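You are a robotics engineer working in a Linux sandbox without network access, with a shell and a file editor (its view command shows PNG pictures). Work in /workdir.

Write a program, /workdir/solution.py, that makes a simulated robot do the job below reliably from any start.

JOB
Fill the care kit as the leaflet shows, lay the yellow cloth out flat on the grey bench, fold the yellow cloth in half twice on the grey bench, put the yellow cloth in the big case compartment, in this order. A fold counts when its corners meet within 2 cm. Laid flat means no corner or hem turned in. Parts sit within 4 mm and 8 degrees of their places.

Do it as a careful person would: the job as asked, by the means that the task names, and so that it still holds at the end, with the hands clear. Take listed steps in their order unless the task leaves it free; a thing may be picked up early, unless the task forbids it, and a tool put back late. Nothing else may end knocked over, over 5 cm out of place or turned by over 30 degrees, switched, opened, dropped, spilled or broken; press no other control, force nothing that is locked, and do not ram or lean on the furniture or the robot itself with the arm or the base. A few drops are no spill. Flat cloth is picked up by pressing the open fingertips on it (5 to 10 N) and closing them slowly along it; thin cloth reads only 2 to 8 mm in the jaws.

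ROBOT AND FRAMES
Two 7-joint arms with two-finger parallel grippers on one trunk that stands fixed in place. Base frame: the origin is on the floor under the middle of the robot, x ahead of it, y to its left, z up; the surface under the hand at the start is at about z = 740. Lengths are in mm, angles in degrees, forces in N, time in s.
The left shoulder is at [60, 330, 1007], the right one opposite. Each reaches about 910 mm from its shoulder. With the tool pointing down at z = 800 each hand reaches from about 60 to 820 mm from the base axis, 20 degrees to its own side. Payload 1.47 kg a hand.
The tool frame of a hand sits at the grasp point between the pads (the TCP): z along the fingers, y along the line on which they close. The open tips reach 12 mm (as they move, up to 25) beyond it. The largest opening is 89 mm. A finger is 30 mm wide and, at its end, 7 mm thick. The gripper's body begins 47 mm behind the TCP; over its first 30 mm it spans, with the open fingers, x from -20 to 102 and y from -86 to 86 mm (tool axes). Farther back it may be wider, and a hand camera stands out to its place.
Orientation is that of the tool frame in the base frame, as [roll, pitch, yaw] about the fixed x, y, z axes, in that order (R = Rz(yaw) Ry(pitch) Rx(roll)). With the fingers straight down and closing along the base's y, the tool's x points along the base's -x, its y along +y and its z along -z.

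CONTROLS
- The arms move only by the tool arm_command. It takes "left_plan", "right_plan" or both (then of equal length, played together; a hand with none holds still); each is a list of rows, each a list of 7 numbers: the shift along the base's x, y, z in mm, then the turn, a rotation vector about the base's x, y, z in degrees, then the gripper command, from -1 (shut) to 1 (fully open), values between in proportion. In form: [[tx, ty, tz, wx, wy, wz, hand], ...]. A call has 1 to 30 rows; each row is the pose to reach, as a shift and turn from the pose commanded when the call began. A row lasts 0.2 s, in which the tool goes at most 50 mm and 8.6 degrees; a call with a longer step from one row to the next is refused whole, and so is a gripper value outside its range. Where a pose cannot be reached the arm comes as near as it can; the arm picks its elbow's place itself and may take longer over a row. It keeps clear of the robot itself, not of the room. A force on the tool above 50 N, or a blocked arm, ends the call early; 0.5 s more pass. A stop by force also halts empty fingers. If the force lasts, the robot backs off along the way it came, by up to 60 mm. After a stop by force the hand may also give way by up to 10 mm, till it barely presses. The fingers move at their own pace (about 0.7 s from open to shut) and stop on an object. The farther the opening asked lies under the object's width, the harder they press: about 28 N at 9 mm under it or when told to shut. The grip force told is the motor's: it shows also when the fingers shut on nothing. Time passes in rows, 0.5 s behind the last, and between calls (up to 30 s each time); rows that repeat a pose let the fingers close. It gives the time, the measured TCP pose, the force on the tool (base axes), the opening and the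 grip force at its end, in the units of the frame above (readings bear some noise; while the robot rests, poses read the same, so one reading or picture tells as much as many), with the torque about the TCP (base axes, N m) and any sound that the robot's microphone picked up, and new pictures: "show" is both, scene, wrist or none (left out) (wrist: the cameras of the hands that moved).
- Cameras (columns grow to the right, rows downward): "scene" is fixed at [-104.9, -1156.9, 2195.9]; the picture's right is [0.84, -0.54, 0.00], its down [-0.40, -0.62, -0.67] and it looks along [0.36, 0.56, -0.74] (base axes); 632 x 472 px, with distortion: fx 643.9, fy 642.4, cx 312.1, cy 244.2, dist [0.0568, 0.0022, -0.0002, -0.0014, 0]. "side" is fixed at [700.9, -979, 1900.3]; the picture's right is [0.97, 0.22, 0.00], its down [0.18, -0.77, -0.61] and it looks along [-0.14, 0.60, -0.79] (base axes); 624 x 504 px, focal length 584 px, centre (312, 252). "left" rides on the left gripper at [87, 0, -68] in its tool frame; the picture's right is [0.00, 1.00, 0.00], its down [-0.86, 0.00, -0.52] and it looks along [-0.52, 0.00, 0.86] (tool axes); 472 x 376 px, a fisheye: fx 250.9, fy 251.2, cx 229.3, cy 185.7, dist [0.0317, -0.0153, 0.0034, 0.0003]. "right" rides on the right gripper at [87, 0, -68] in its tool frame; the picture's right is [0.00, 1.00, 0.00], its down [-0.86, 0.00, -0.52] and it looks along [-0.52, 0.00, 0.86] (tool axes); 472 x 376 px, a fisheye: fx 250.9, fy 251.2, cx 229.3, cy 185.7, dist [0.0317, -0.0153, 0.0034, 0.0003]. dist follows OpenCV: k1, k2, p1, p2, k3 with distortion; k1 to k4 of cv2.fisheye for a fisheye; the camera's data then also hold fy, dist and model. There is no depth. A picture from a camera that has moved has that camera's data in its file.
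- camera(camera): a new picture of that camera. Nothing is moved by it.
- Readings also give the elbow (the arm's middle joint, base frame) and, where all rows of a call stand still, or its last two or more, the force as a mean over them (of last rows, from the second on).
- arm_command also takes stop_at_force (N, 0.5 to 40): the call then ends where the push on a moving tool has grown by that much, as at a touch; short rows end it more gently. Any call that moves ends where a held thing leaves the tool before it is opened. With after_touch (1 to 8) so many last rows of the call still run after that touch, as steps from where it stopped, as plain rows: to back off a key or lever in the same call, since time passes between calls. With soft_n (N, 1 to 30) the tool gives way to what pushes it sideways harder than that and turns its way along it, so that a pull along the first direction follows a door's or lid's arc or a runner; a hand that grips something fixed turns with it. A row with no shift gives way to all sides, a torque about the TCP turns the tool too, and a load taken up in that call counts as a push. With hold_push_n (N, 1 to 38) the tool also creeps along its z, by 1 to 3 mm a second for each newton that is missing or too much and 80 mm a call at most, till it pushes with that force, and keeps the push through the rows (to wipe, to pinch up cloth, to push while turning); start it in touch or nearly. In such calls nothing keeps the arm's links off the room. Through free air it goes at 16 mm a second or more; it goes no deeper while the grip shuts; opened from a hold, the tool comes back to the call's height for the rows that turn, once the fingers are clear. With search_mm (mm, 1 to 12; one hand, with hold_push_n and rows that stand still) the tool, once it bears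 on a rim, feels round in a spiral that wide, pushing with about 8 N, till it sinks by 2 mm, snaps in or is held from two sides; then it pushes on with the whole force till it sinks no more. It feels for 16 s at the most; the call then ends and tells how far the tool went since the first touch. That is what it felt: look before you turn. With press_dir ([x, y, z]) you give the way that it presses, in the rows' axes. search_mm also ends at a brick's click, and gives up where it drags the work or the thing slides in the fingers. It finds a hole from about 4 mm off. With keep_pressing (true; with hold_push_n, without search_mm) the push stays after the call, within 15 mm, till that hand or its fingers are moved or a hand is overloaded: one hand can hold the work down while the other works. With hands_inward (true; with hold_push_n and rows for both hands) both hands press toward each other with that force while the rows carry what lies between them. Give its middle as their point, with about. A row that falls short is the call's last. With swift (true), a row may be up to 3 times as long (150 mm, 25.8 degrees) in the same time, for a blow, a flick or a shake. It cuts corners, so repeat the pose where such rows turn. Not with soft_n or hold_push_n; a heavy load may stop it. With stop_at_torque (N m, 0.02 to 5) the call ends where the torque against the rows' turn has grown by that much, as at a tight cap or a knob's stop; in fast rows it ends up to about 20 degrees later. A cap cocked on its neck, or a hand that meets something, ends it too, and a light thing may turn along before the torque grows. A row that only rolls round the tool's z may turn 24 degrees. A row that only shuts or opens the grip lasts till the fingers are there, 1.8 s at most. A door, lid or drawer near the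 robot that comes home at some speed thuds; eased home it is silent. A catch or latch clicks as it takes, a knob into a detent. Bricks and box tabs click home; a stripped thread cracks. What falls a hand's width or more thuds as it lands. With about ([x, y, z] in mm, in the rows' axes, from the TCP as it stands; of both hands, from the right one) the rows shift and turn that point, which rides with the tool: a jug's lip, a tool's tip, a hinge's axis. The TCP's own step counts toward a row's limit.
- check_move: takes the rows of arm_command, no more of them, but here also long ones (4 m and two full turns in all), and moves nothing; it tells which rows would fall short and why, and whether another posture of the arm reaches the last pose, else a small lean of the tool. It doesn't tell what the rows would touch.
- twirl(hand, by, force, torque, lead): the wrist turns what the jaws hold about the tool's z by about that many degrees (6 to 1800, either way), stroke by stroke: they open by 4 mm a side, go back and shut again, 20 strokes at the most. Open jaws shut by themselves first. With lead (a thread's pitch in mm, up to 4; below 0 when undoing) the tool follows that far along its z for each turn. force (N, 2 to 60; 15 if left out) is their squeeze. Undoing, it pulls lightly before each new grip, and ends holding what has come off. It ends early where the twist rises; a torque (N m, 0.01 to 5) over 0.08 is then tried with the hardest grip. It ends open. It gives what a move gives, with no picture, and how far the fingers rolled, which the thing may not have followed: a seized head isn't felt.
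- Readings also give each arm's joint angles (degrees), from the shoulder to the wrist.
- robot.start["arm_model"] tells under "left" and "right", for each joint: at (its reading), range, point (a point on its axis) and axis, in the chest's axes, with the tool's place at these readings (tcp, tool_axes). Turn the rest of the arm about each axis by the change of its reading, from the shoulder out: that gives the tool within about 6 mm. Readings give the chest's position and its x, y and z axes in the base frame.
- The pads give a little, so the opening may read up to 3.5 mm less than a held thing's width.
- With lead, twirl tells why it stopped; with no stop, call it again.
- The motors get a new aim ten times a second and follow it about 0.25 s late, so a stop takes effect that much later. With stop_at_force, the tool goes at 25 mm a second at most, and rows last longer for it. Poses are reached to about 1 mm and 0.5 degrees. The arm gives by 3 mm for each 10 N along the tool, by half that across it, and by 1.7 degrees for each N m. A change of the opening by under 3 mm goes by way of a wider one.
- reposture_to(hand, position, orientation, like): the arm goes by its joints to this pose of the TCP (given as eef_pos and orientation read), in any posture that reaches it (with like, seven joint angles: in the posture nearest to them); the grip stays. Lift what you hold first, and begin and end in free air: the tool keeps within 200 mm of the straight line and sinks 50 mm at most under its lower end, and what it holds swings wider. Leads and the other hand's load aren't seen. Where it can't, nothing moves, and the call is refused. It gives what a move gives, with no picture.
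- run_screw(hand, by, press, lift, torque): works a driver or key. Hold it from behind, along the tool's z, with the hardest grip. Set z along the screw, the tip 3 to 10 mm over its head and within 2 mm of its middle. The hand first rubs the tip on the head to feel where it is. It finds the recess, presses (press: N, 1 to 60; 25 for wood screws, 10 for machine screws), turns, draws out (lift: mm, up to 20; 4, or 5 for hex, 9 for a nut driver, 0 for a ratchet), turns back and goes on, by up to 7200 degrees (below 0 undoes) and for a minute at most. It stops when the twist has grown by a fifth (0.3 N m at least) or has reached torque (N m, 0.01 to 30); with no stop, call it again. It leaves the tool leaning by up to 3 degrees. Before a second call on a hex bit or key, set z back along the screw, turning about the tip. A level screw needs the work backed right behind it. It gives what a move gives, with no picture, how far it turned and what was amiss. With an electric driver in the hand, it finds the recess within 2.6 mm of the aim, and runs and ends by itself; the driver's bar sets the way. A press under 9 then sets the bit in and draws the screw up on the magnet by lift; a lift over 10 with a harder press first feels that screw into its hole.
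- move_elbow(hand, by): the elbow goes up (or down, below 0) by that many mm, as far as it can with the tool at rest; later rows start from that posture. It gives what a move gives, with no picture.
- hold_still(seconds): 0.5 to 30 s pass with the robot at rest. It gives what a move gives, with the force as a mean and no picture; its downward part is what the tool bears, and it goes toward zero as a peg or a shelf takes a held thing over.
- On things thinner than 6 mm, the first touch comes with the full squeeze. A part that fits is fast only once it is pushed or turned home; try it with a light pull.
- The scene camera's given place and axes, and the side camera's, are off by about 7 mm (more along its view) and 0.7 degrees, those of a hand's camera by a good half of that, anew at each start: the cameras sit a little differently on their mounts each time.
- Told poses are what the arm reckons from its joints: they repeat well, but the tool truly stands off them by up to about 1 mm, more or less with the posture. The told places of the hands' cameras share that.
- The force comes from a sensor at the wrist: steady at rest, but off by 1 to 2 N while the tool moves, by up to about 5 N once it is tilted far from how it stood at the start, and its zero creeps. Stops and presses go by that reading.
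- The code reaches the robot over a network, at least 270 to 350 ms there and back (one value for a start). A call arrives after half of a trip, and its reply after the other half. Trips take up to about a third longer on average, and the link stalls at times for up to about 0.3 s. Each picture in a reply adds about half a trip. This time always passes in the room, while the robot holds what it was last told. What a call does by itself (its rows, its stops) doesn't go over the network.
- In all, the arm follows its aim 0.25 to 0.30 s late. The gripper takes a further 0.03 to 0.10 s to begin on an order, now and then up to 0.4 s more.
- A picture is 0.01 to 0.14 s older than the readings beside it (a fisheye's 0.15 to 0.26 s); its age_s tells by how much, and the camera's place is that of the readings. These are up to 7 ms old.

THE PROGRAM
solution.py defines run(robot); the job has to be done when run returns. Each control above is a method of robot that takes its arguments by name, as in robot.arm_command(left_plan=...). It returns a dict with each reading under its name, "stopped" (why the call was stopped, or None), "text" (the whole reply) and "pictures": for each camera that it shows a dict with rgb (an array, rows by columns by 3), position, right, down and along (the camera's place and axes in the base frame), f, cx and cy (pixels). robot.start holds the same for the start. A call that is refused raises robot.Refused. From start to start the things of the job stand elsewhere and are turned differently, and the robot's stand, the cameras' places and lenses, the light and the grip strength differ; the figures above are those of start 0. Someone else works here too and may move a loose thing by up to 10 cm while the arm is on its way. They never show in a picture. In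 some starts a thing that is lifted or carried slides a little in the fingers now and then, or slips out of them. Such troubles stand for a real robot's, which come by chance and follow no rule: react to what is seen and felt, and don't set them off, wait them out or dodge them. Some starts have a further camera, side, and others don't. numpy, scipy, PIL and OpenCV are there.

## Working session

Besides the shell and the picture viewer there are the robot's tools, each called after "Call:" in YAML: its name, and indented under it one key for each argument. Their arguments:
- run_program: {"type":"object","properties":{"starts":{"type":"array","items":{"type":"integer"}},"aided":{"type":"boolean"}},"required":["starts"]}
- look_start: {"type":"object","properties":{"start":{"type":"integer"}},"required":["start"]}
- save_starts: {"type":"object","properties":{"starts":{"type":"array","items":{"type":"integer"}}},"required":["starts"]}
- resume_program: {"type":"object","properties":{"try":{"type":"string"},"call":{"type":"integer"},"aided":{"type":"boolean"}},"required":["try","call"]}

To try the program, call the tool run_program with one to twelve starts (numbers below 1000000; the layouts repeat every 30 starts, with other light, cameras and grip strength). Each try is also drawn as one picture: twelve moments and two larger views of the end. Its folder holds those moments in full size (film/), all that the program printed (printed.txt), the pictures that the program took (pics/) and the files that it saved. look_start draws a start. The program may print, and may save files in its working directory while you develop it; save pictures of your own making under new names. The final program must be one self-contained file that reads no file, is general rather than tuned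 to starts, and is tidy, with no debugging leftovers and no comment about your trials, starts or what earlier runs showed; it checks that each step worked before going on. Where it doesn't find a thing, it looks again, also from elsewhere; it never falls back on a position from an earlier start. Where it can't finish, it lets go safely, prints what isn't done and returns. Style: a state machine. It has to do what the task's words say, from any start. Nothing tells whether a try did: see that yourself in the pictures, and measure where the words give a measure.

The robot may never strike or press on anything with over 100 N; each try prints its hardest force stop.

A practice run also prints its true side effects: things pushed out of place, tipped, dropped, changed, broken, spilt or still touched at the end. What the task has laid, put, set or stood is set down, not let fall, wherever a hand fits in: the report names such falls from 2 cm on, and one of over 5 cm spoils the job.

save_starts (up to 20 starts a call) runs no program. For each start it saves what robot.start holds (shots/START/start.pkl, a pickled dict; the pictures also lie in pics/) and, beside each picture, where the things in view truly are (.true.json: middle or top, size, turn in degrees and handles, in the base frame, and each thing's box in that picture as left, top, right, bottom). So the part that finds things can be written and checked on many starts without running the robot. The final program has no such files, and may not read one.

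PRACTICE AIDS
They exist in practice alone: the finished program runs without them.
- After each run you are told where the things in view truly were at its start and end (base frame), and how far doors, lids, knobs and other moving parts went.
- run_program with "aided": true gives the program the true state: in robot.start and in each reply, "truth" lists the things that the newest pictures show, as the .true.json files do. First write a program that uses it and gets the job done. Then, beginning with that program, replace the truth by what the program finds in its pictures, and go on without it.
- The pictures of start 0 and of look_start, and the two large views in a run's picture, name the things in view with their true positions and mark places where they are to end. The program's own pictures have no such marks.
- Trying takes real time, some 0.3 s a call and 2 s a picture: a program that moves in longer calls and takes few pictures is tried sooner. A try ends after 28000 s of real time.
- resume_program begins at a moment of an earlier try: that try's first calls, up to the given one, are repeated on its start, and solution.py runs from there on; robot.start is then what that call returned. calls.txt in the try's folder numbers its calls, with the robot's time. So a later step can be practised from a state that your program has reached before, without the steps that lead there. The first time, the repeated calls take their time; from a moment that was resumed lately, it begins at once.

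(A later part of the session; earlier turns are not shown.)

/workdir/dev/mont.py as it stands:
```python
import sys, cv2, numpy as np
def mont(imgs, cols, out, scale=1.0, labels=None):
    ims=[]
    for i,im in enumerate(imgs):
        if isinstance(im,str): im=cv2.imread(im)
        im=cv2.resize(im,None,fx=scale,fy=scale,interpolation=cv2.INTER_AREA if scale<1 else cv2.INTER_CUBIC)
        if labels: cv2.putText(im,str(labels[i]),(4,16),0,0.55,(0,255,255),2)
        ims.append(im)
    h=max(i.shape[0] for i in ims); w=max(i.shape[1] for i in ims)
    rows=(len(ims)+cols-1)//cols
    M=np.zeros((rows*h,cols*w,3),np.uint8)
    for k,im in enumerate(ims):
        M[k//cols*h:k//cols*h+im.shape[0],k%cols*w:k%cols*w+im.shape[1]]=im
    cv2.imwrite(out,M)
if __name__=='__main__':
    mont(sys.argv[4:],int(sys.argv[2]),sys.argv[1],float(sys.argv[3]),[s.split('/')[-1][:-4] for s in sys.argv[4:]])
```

View /workdir/v/a.png

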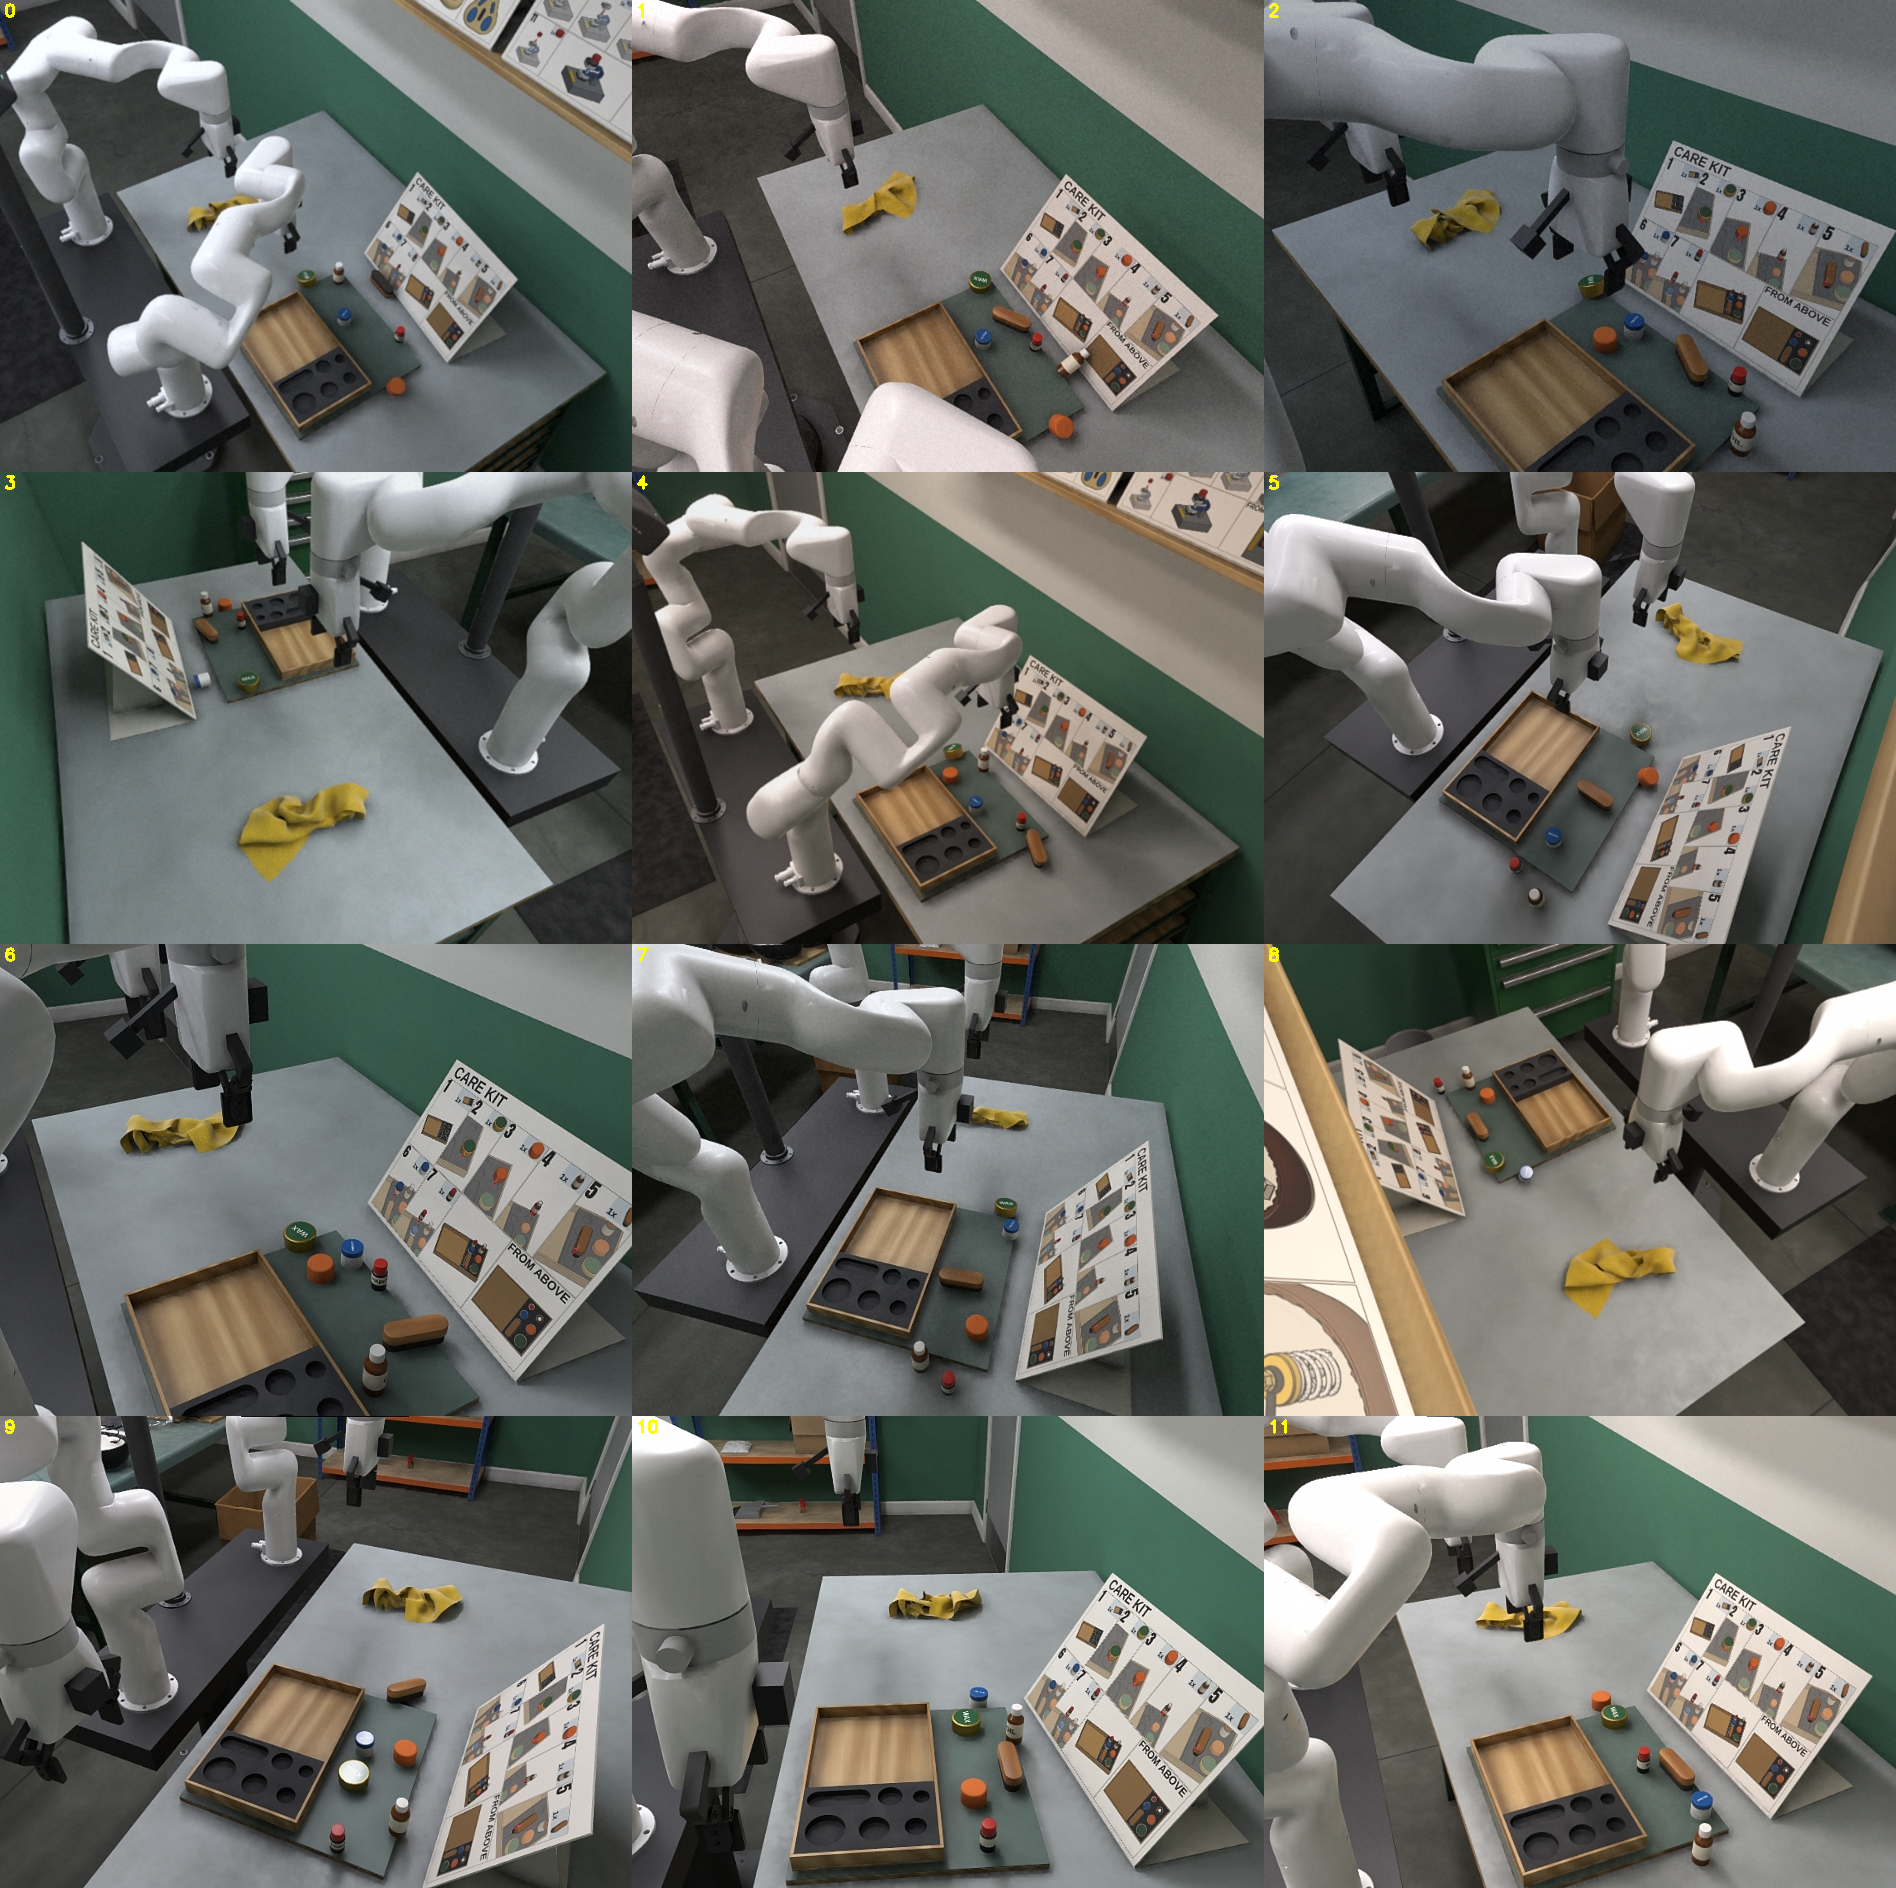

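View /workdir/v/b.png

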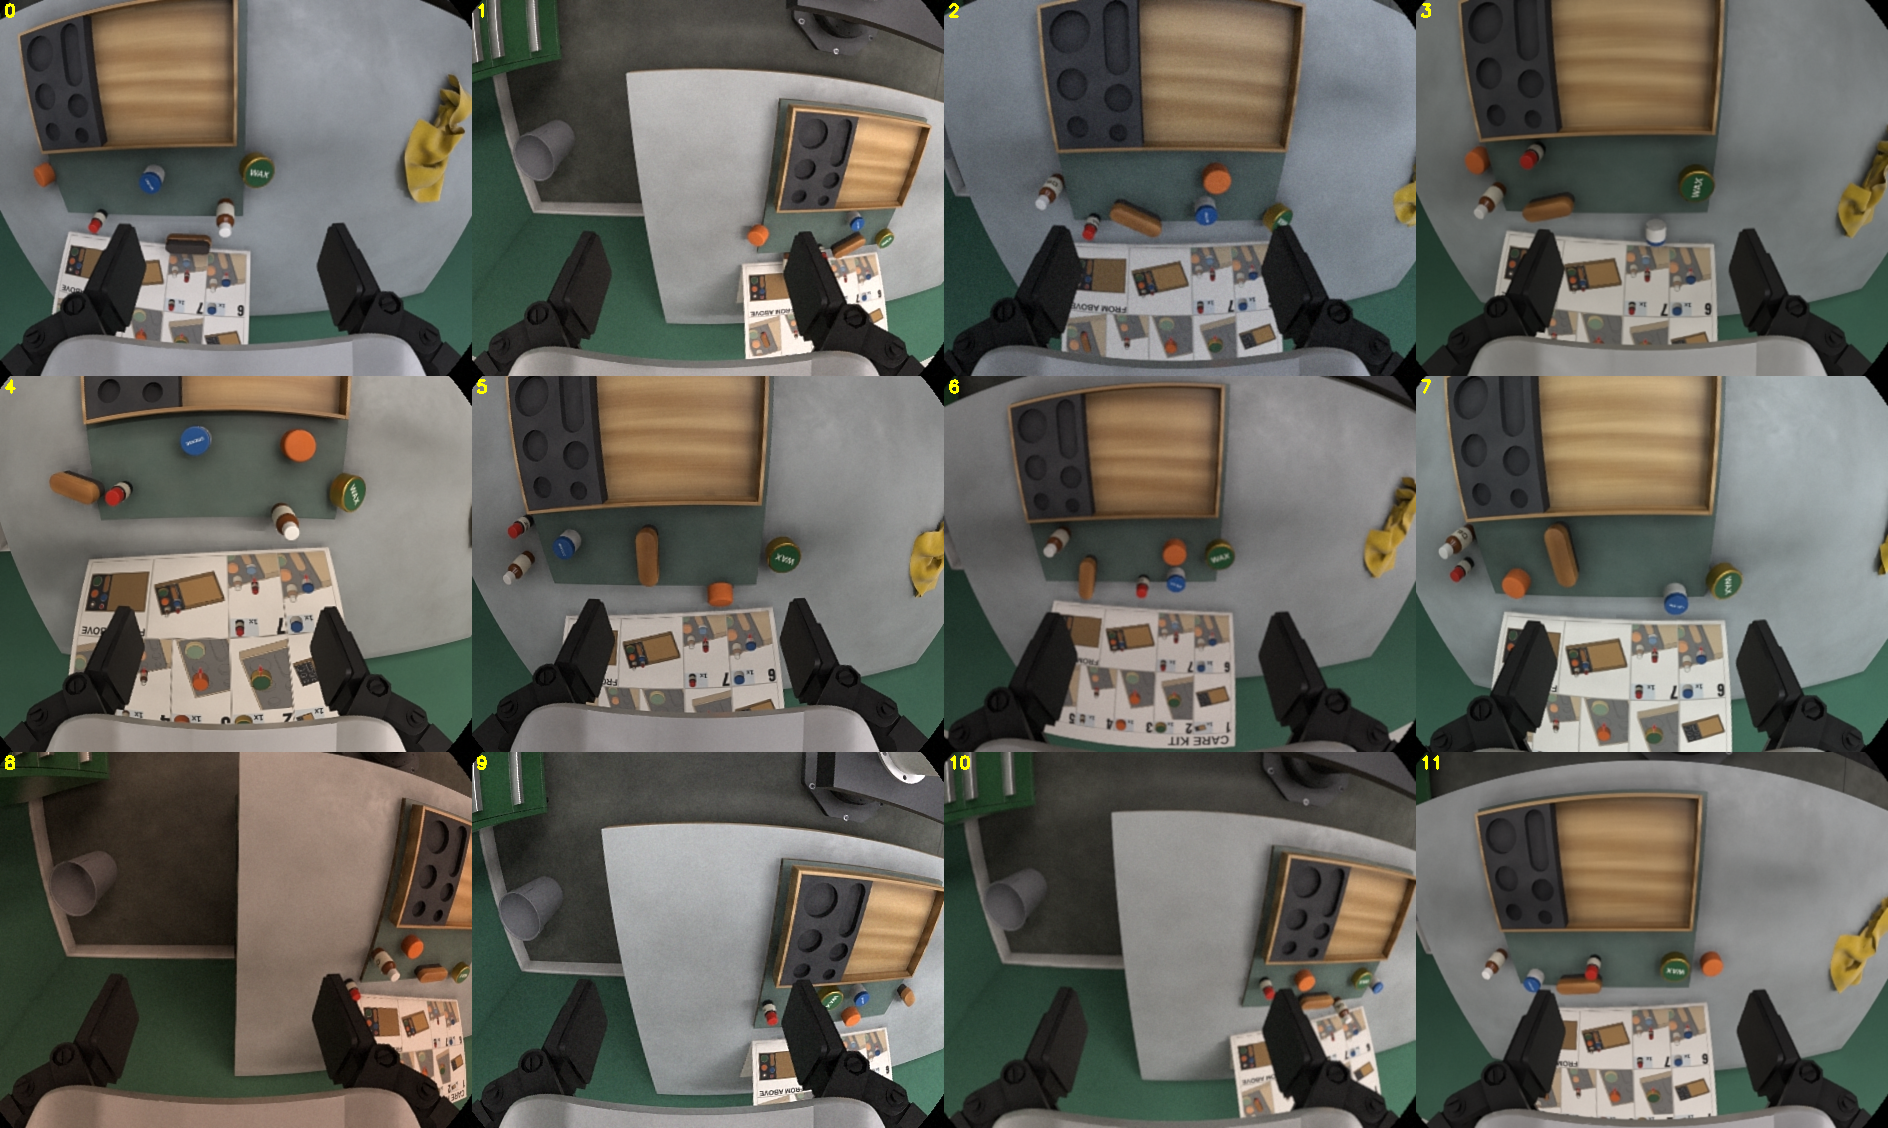

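```bash
cd /workdir; cat > dev/truth.py <<'E'
import json,glob,os
def truth(i):
    T={}
    for f in glob.glob(f'/workdir/shots/{i}/pics/*.true.json'):
        for t in json.load(open(f))['things']: T[t['name']]=t
    return T
E
python3 - <<'E'
import sys,pickle; sys.path.insert(0,'/workdir/dev')
from truth import truth
import numpy as np
for i in range(30):
    T=truth(i)
    s=pickle.load(open(f'/workdir/shots/{i}/start.pkl','rb'))
    c=np.array(T['care kit case']['centre'])
    print(i,'case',c,T['care kit case']['yaw'],'bench',T['grey bench']['top'],T['grey bench']['yaw'],'leaf',T.get('care kit leaflet',{}).get('centre'),T.get('care kit leaflet',{}).get('yaw'),list(s['pictures']), 'L',s['left_eef_pos'],'R',s['right_eef_pos'])
    print('   ',' | '.join(f"{n[:5]} {int(T[n]['centre'][0]-c[0])},{int(T[n]['centre'][1]-c[1])},{int(T[n]['centre'][2])} y{int(T[n]['yaw'])} t{T[n]['tilt']}" for n in ['wax tin','round sponge','oil bottle','saddle brush','grease tub','paint bottle'] if n in T))
    t=T['yellow cloth']; print('    cloth',t['centre'],(np.array(t['own_corners'])-[t['centre'][0],t['centre'][1],740]).astype(int).tolist(),t['lies_open'],t['top_z'])
E
python3 -c "
import cv2
im=cv2.imread('shots/6/pics/000_scene.png')[100:450,350:632]
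cv2.imwrite('v/a.png',cv2.resize(im,None,fx=4,fy=4,interpolation=cv2.INTER_CUBIC))"
```

```text
0 case [ 343. -400.  767.] -90.0 bench [585.0, -200.0, 740.0] -90.0 leaf None None ['scene', 'right', 'left', 'side'] L [390.2, 37.1, 1080.1] R [396.7, -237.9, 1046.6]
    wax t 156,204,760 y71 t17 | round 159,-203,761 y-96 t21 | oil b 230,153,790 y93 t0 | saddl 326,76,756 y-92 t180 | greas 166,33,770 y22 t0 | paint 254,-95,777 y13 t0
    cloth [426.0, 172.0, 757.0] [[-126, -9, 2], [-24, -5, 1], [142, 55, 1], [-29, -62, 1]] 0.26 791.0
1 case [ 443. -300.  767.] -90.0 bench [685.0, -100.0, 740.0] -90.0 leaf None None ['scene', 'right', 'left', 'side'] L [446.7, 120.7, 1045.0] R [334.1, -622.6, 1103.5]
    wax t 223,180,765 y135 t0 | round 185,-196,763 y-73 t33 | oil b 289,-101,773 y121 t56 | saddl 230,53,768 y124 t0 | greas 146,40,770 y-153 t0 | paint 243,-26,777 y-105 t0
    cloth [558.0, 264.0, 755.0] [[-106, -63, 1], [-18, -4, 1], [111, 117, 1], [51, -83, 1]] 0.27 795.0
2 case [ 493. -350.  767.] -90.0 bench [735.0, -150.0, 740.0] -90.0 leaf [911.0, -353.0, 873.0] -89.0 ['scene', 'right', 'left', 'side'] L [458.3, 64.5, 1003.2] R [542.7, -348.5, 1034.6]
    wax t 246,195,762 y-131 t23 | round 159,69,767 y-105 t0 | oil b 177,-203,778 y-104 t0 | saddl 236,-60,768 y60 t0 | greas 219,56,770 y9 t0 | paint 250,-142,777 y-168 t0
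    cloth [667.0, 245.0, 756.0] [[-100, -63, 1], [-15, -22, 0], [111, 121, 1], [35, -84, 1]] 0.28 802.0
3 case [ 343. -250.  767.] -90.0 bench [585.0, -50.0, 740.0] -90.0 leaf [766.0, -254.0, 873.0] -94.0 ['scene', 'right', 'left', 'side'] L [436.1, 154.7, 1043.3] R [430.1, -170.7, 1015.7]
    wax t 190,155,765 y174 t0 | round 148,-207,755 y-22 t0 | oil b 207,-182,790 y93 t0 | saddl 233,-84,768 y103 t0 | greas 296,96,758 y-89 t89 | paint 134,-85,777 y71 t0
    cloth [539.0, 314.0, 758.0] [[-127, -8, 2], [-24, 0, 1], [119, 84, 1], [7, -67, 1]] 0.25 798.0
4 case [ 343. -350.  767.] -90.0 bench [585.0, -150.0, 740.0] -90.0 leaf [761.0, -368.0, 873.0] -87.0 ['scene', 'right', 'left', 'side'] L [375.2, 111.3, 1082.3] R [558.1, -330.2, 1025.1]
    wax t 209,194,762 y34 t24 | round 148,109,767 y-101 t0 | oil b 248,96,790 y-176 t0 | saddl 194,-210,764 y-109 t11 | greas 144,-21,770 y-72 t0 | paint 208,-132,777 y-5 t0
    cloth [502.0, 257.0, 758.0] [[-114, 10, 1], [-24, -16, 5], [128, 39, 1], [13, -74, 1]] 0.22 796.0
5 case [ 343. -250.  767.] -90.0 bench [585.0, -50.0, 740.0] -90.0 leaf [769.0, -227.0, 873.0] -86.0 ['scene', 'right', 'left', 'side'] L [443.9, 130.0, 1006.1] R [434.1, -160.1, 1013.2]
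    wax t 197,222,753 y-110 t0 | round 269,124,762 y171 t30 | oil b 205,-235,778 y65 t0 | saddl 189,13,768 y177 t0 | greas 165,-118,770 y-171 t0 | paint 131,-207,765 y141 t0
    cloth [500.0, 364.0, 757.0] [[-120, 3, 1], [-22, -9, 1], [142, 63, 1], [-3, -81, 0]] 0.27 796.0
6 case [ 343. -350.  767.] -90.0 bench [585.0, -150.0, 740.0] -90.0 leaf None None ['scene', 'right', 'left', 'side'] L [385.0, 71.3, 1082.6] R [384.1, -258.0, 1104.6]
    wax t 185,183,765 y108 t0 | round 179,99,767 y-178 t0 | oil b 143,-112,790 y59 t0 | saddl 234,-74,768 y-14 t0 | greas 238,102,770 y63 t0 | paint 248,37,777 y-32 t0
    cloth [458.0, 273.0, 758.0] [[-119, -15, 1], [-12, -11, 1], [124, 76, 1], [16, -75, 1]] 0.24 800.0
7 case [ 343. -250.  767.] -90.0 bench [585.0, -50.0, 740.0] -90.0 leaf [752.0, -229.0, 873.0] -92.0 ['scene', 'right', 'left', 'side'] L [427.5, 177.1, 1065.0] R [433.7, -160.6, 1006.7]
    wax t 221,211,759 y12 t14 | round 222,-121,767 y161 t0 | oil b 138,-205,778 y-127 t0 | saddl 168,-28,768 y-175 t0 | greas 245,134,770 y-105 t0 | paint 197,-230,765 y92 t0
    cloth [430.0, 346.0, 759.0] [[-117, -29, 1], [-25, -6, 1], [103, 85, 1], [72, -35, 1]] 0.2 806.0Traceback (most recent call last):
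  File "<stdin>", line 7, in <module>
KeyError: 'care kit case'
```

View /workdir/v/a.png

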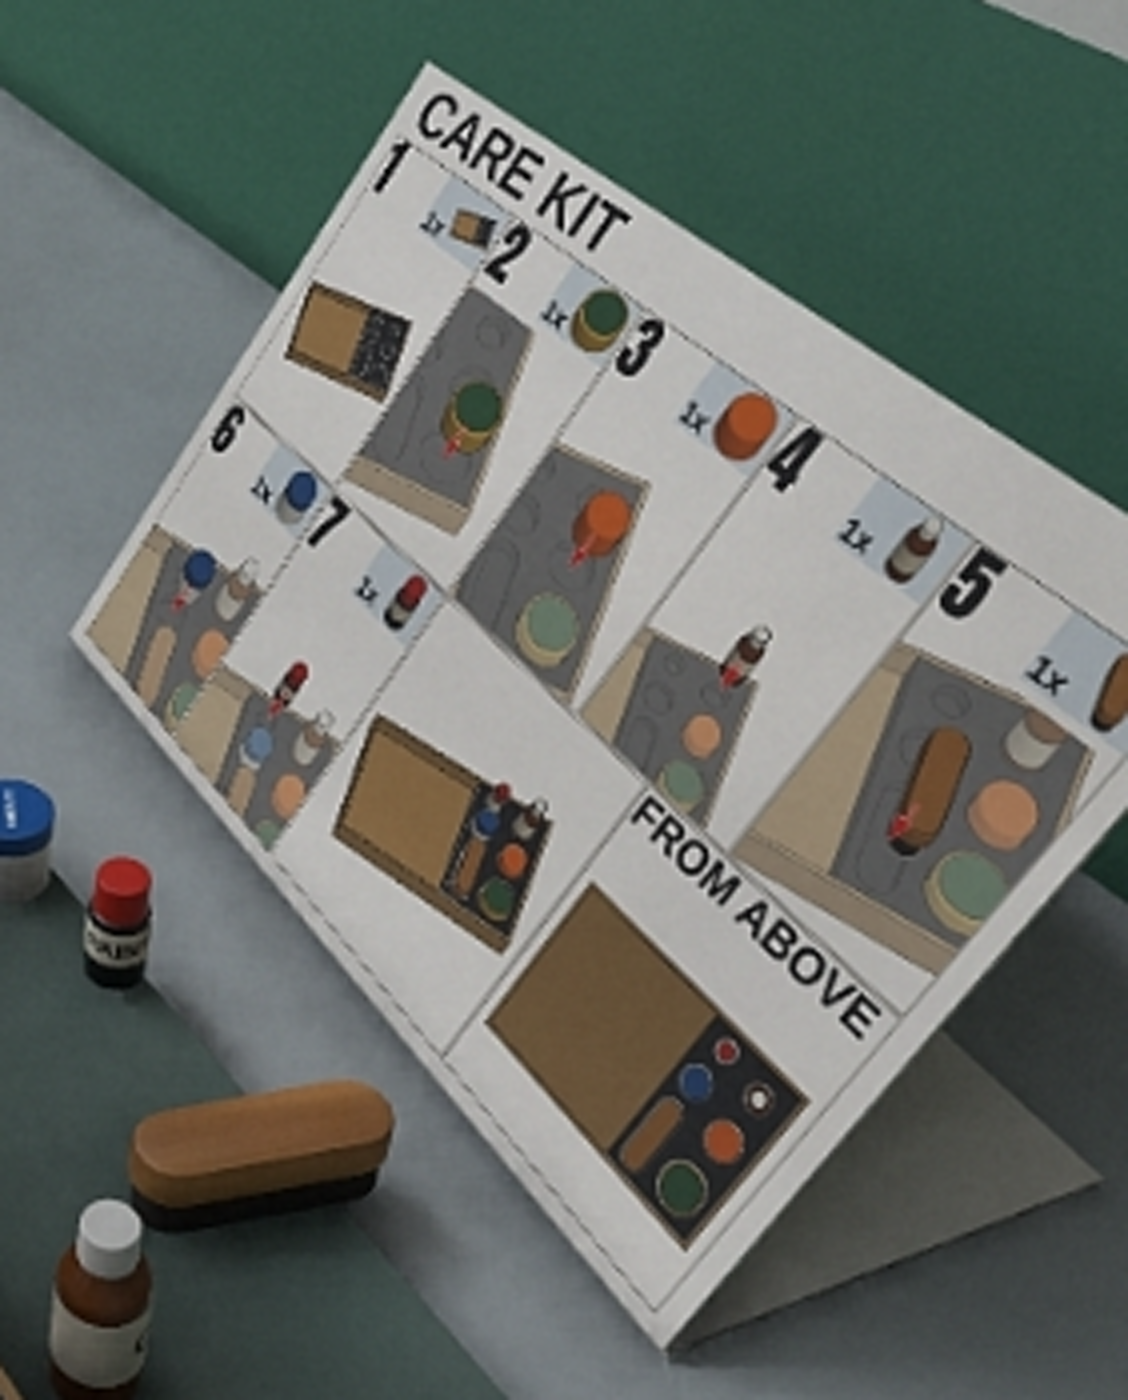

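```bash
cd /workdir; python3 - <<'E'
import sys,pickle; sys.path.insert(0,'/workdir/dev')
from truth import truth
import numpy as np
for i in range(8,30):
    T=truth(i)
    s=pickle.load(open(f'/workdir/shots/{i}/start.pkl','rb'))
    c=np.array(T['grey bench']['top'])-[242,200,0]
    print(i,'case',c[:2],T.get('care kit case',{}).get('centre'),T.get('care kit case',{}).get('yaw'),'leaf',T.get('care kit leaflet',{}).get('centre'),T.get('care kit leaflet',{}).get('yaw'),len(s['pictures']), 'L',s['left_eef_pos'],'R',s['right_eef_pos'], s['chest position'])
    print('   ',' | '.join(f"{n[:5]} {int(T[n]['centre'][0]-c[0])},{int(T[n]['centre'][1]-c[1])},{int(T[n]['centre'][2])} y{int(T[n]['yaw'])} t{T[n]['tilt']}" for n in ['wax tin','round sponge','oil bottle','saddle brush','grease tub','paint bottle'] if n in T))
    t=T['yellow cloth']; print('    cloth',t['centre'],(np.array(t['own_corners'])-[t['centre'][0],t['centre'][1],740]).astype(int).tolist(),t['lies_open'],t['top_z'])
E
python3 -c "
import sys; sys.path.insert(0,'dev')
from mont import mont
mont([f'shots/{i}/pics/000_left.png' for i in range(20)],5,'v/b.png',0.85,list(range(20)))
"
```

```text
8 case [ 443. -200.] None None leaf None None 4 L [465.5, 258.7, 1006.6] R [451.2, -666.9, 1044.5] [-0.0, -0.0, 1006.9]
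    wax t 243,132,765 y-92 t0 | round 157,-98,767 y11 t0 | oil b 181,-171,790 y21 t0 | saddl 230,0,768 y-90 t0 | greas 188,206,763 y-131 t22 | paint 263,-210,765 y83 t0
    cloth [552.0, 353.0, 755.0] [[-113, 8, 1], [-23, -7, 1], [118, 63, 1], [-11, -88, 1]] 0.26 794.0
9 case [ 393. -350.] [393.0, -350.0, 767.0] -90.0 leaf None None 4 L [376.8, 105.6, 1073.5] R [287.2, -659.8, 1031.6] [0.1, 0.0, 1006.9]
    wax t 156,-37,765 y-22 t0 | round 226,48,767 y-78 t0 | oil b 255,-101,790 y-96 t0 | saddl 183,216,763 y50 t11 | greas 151,36,770 y-149 t0 | paint 175,-168,777 y32 t0
    cloth [486.0, 220.0, 761.0] [[-109, -53, 3], [-18, -19, 0], [93, 111, 1], [12, -72, 1]] 0.26 800.0
10 case [ 443. -250.] [443.0, -250.0, 767.0] -90.0 leaf None None 4 L [409.2, 216.1, 1054.6] R [356.1, -599.9, 1084.0] [-0.2, -0.2, 1007.2]
    wax t 172,125,765 y-90 t0 | round 163,-57,767 y-127 t0 | oil b 255,85,790 y-48 t0 | saddl 230,0,768 y-90 t0 | greas 206,205,758 y-24 t0 | paint 172,-150,777 y165 t0
    cloth [592.0, 375.0, 759.0] [[-116, -36, 1], [-23, -20, 1], [119, 112, 3], [-19, -35, 12]] 0.22 796.0
11 case [ 443. -250.] [443.0, -250.0, 767.0] -90.0 leaf None None 4 L [409.6, 215.2, 1024.5] R [437.2, -152.0, 1068.5] [-0.3, -0.1, 1007.0]
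    wax t 192,149,765 y-99 t0 | round 194,222,755 y-13 t0 | oil b 184,-215,778 y98 t0 | saddl 234,-38,768 y96 t0 | greas 229,-136,770 y10 t0 | paint 184,-2,777 y63 t0
    cloth [595.0, 377.0, 755.0] [[-112, 13, 1], [-24, -2, 0], [129, 47, 1], [-15, -95, 1]] 0.27 791.0
12 case [ 393. -250.] [393.0, -250.0, 767.0] -90.0 leaf [825.0, -250.0, 873.0] -85.0 4 L [413.9, 205.7, 1073.8] R [436.9, -152.3, 1035.3] [0.1, -0.1, 1007.1]
    wax t 213,116,765 y7 t0 | round 187,-206,760 y163 t19 | oil b 143,3,790 y-133 t0 | saddl 230,0,768 y-90 t0 | greas 144,58,770 y89 t0 | paint 275,-134,765 y-93 t0
    cloth [521.0, 290.0, 759.0] [[-125, 2, 3], [-18, 9, 1], [153, 28, 1], [-55, -51, 6]] 0.27 799.0
13 case [ 343. -350.] [343.0, -350.0, 767.0] -90.0 leaf [766.0, -364.0, 873.0] -87.0 4 L [453.0, 95.2, 1008.0] R [513.8, -422.4, 1084.4] [-0.2, -0.3, 1007.0]
    wax t 237,136,765 y-155 t0 | round 236,-210,755 y-27 t0 | oil b 197,-105,790 y-54 t0 | saddl 235,27,768 y-78 t0 | greas 158,44,770 y134 t0 | paint 283,-128,752 y88 t90
    cloth [520.0, 283.0, 762.0] [[-116, -18, 1], [-5, -3, 0], [92, 89, 1], [-36, -29, 48]] 0.21 804.0
14 case [ 343. -300.] [343.0, -300.0, 767.0] -90.0 leaf [765.0, -281.0, 873.0] -100.0 4 L [381.1, 91.6, 1056.9] R [393.7, -242.9, 1066.8] [0.1, 0.0, 1007.0]
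    wax t 213,216,753 y-60 t0 | round 162,40,767 y-90 t0 | oil b 201,-216,778 y144 t0 | saddl 220,-56,768 y104 t0 | greas 238,54,770 y42 t0 | paint 253,-218,765 y-32 t0
    cloth [493.0, 317.0, 758.0] [[-123, -11, 1], [-13, -2, 0], [97, 79, 1], [-24, 35, 13]] 0.24 807.0
15 case [ 443. -350.] [443.0, -350.0, 767.0] -90.0 leaf None None 4 L [445.9, 123.8, 1014.9] R [307.2, -645.6, 1043.5] [0.1, -0.0, 1007.3]
    wax t 205,214,753 y67 t0 | round 220,-119,767 y135 t0 | oil b 151,-178,790 y-20 t0 | saddl 201,44,768 y167 t0 | greas 244,-216,758 y1 t89 | paint 252,-53,777 y61 t0
    cloth [590.0, 276.0, 756.0] [[-119, -25, 1], [-26, -13, 1], [104, 95, 1], [30, -84, 1]] 0.24 797.0
16 case [ 343. -350.] [343.0, -350.0, 767.0] -90.0 leaf [744.0, -346.0, 873.0] -90.0 4 L [388.1, 52.9, 1072.0] R [387.6, -252.4, 1082.3] [0.2, -0.0, 1007.0]
    wax t 204,170,765 y94 t0 | round 162,40,767 y-90 t0 | oil b 231,-98,790 y82 t0 | saddl 256,59,768 y-79 t0 | greas 150,-20,770 y-25 t0 | paint 159,-157,777 y165 t0
    cloth [484.0, 216.0, 760.0] [[-103, -64, 1], [-16, -5, 0], [88, 124, 1], [10, -62, 1]] 0.27 797.0
17 case [ 443. -350.] [443.0, -350.0, 767.0] -90.0 leaf [869.0, -337.0, 873.0] -84.0 4 L [447.7, 117.7, 1051.4] R [494.4, -329.2, 1005.3] [0.2, -0.1, 1007.1]
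    wax t 231,103,765 y-115 t0 | round 162,197,763 y177 t31 | oil b 300,-104,755 y88 t90 | saddl 230,0,768 y-90 t0 | greas 174,-106,770 y-174 t0 | paint 270,-166,765 y32 t0
    cloth [568.0, 320.0, 757.0] [[-123, -14, 2], [-24, -30, 1], [91, 105, 1], [-8, -62, 1]] 0.25 798.0
18 case [ 393. -250.] None None leaf None None 4 L [422.3, 190.7, 1086.5] R [459.2, -657.4, 1084.9] [0.1, -0.1, 1007.1]
    wax t 172,125,765 y-90 t0 | round 184,26,767 y101 t0 | oil b 241,46,790 y20 t0 | saddl 179,-65,768 y-180 t0 | greas 216,-223,758 y-83 t0 | paint 201,229,752 y-3 t90
    cloth [480.0, 348.0, 760.0] [[-101, -62, 1], [-16, -9, 1], [100, 113, 1], [-15, -43, 20]] 0.23 800.0
19 case [ 343. -250.] [343.0, -250.0, 767.0] -90.0 leaf [782.0, -236.0, 873.0] -97.0 4 L [415.1, 205.7, 1058.5] R [486.7, -286.8, 999.5] [-0.1, 0.2, 1007.0]
    wax t 241,106,765 y-56 t0 | round 157,102,767 y120 t0 | oil b 255,-226,778 y-40 t0 | saddl 230,0,768 y-90 t0 | greas 168,217,758 y94 t0 | paint 205,-89,777 y-58 t0
    cloth [487.0, 308.0, 760.0] [[-111, -31, 1], [-20, -11, 1], [139, 90, 1], [-17, -49, 11]] 0.26 797.0
20 case [ 393. -250.] [393.0, -250.0, 767.0] -90.0 leaf None None 4 L [479.5, 235.7, 1010.5] R [346.1, -610.4, 1043.9] [-0.1, -0.0, 1006.9]
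    wax t 158,105,765 y41 t0 | round 255,91,767 y-23 t0 | oil b 315,-130,755 y-99 t90 | saddl 241,-225,755 y179 t90 | greas 157,-40,770 y-90 t0 | paint 197,-129,777 y33 t0
    cloth [576.0, 307.0, 758.0] [[-110, -25, 1], [-22, 8, 1], [118, 89, 1], [42, -87, 1]] 0.26 802.0
21 case [ 393. -300.] [393.0, -300.0, 767.0] -90.0 leaf None None 4 L [437.2, 151.9, 1048.4] R [407.6, -218.6, 1084.1] [0.0, -0.0, 1006.9]
    wax t 172,125,765 y-90 t0 | round 151,217,755 y103 t0 | oil b 240,-237,755 y-174 t90 | saddl 184,66,768 y179 t0 | greas 149,-168,770 y81 t0 | paint 237,134,777 y-107 t0
    cloth [513.0, 282.0, 760.0] [[-95, -58, 1], [-11, -17, 0], [58, 129, 1], [-4, -44, 10]] 0.18 817.0
22 case [ 443. -250.] [443.0, -250.0, 767.0] -90.0 leaf None None 4 L [362.3, 147.7, 1094.4] R [433.1, -163.9, 1050.6] [0.3, -0.1, 1007.1]
    wax t 205,207,759 y99 t16 | round 172,78,767 y135 t0 | oil b 259,-203,778 y82 t0 | saddl 250,9,768 y70 t0 | greas 154,-88,770 y-170 t0 | paint 198,-161,777 y-117 t0
    cloth [532.0, 327.0, 756.0] [[-118, -32, 1], [-30, -8, 2], [125, 91, 1], [20, -69, 1]] 0.25 793.0
23 case [ 393. -250.] None None leaf None None 4 L [375.9, 107.7, 1091.6] R [339.7, -616.8, 1091.9] [0.2, -0.0, 1007.2]
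    wax t 200,122,765 y-11 t0 | round 246,-149,767 y-136 t0 | oil b 240,-222,778 y104 t0 | saddl 302,-43,755 y-73 t83 | greas 191,-42,770 y70 t0 | paint 153,-216,752 y2 t90
    cloth [495.0, 354.0, 758.0] [[-111, 2, 1], [-25, -22, 1], [146, 64, 1], [-40, -86, 1]] 0.29 799.0
24 case [ 393. -350.] [393.0, -350.0, 767.0] -90.0 leaf [810.0, -355.0, 873.0] -90.0 4 L [469.9, 138.4, 1002.6] R [519.9, -332.4, 995.6] [0.2, 0.2, 1007.1]
    wax t 177,216,753 y-48 t0 | round 251,87,767 y75 t0 | oil b 276,-114,778 y-173 t0 | saddl 230,0,768 y-90 t0 | greas 158,-16,770 y-96 t0 | paint 176,-75,777 y-123 t0
    cloth [535.0, 198.0, 760.0] [[-119, -15, 1], [-10, -8, 1], [86, 103, 1], [-6, -71, 1]] 0.26 800.0
25 case [ 343. -250.] [343.0, -250.0, 767.0] -90.0 leaf [758.0, -267.0, 873.0] -92.0 4 L [416.9, 200.3, 1069.5] R [414.6, -204.4, 1061.0] [-0.0, -0.0, 1007.0]
    wax t 156,154,765 y-166 t0 | round 162,40,767 y-90 t0 | oil b 233,-229,778 y-178 t0 | saddl 278,-15,756 y-85 t0 | greas 242,93,770 y63 t0 | paint 163,-213,752 y174 t90
    cloth [459.0, 304.0, 759.0] [[-105, -62, 1], [-20, -10, 1], [70, 136, 1], [31, -88, 1]] 0.29 803.0
26 case [ 443. -250.] [443.0, -250.0, 767.0] -90.0 leaf None None 4 L [429.4, 174.6, 1070.9] R [437.9, -150.0, 1058.0] [0.1, -0.1, 1007.0]
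    wax t 222,137,765 y37 t0 | round 162,40,767 y-90 t0 | oil b 240,-122,790 y151 t0 | saddl 246,15,768 y-132 t0 | greas 157,-40,770 y-90 t0 | paint 173,-178,777 y4 t0
    cloth [514.0, 296.0, 759.0] [[-102, -44, 1], [-17, -10, 1], [118, 114, 1], [-10, -65, 8]] 0.26 803.0
27 case [ 343. -400.] [343.0, -400.0, 767.0] -90.0 leaf [765.0, -378.0, 873.0] -88.0 4 L [390.4, 31.1, 1095.3] R [392.0, -293.4, 1049.4] [-0.1, 0.1, 1007.2]
    wax t 249,181,765 y-172 t0 | round 212,17,767 y-95 t0 | oil b 194,-183,790 y-32 t0 | saddl 176,-124,768 y-12 t0 | greas 155,131,770 y171 t0 | paint 256,120,777 y-89 t0
    cloth [446.0, 202.0, 759.0] [[-109, -35, 1], [-13, -3, 1], [120, 105, 1], [-11, -52, 1]] 0.28 795.0
28 case [ 393. -350.] [393.0, -350.0, 767.0] -90.0 leaf None None 4 L [365.9, 139.4, 1097.1] R [317.3, -637.5, 1101.4] [-0.0, -0.1, 1006.8]
    wax t 169,208,759 y-173 t15 | round 209,-128,767 y-128 t0 | oil b 273,-99,778 y90 t0 | saddl 180,65,768 y143 t0 | greas 201,-227,758 y-177 t89 | paint 230,134,777 y-176 t0
    cloth [508.0, 189.0, 762.0] [[-104, -54, 1], [-17, -10, 1], [103, 120, 1], [-2, -62, 8]] 0.25 809.0
29 case [ 343. -400.] [343.0, -400.0, 767.0] -90.0 leaf [756.0, -375.0, 873.0] -90.0 4 L [451.9, 99.5, 1050.6] R [387.2, -254.9, 1058.8] [-0.2, 0.1, 1007.1]
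    wax t 242,126,765 y28 t0 | round 209,-146,767 y9 t0 | oil b 234,13,790 y133 t0 | saddl 181,-231,756 y45 t0 | greas 157,-40,770 y-90 t0 | paint 274,-106,765 y73 t0
    cloth [501.0, 232.0, 755.0] [[-110, -45, 1], [-18, -16, 1], [105, 104, 1], [24, -72, 1]] 0.25 788.0
```

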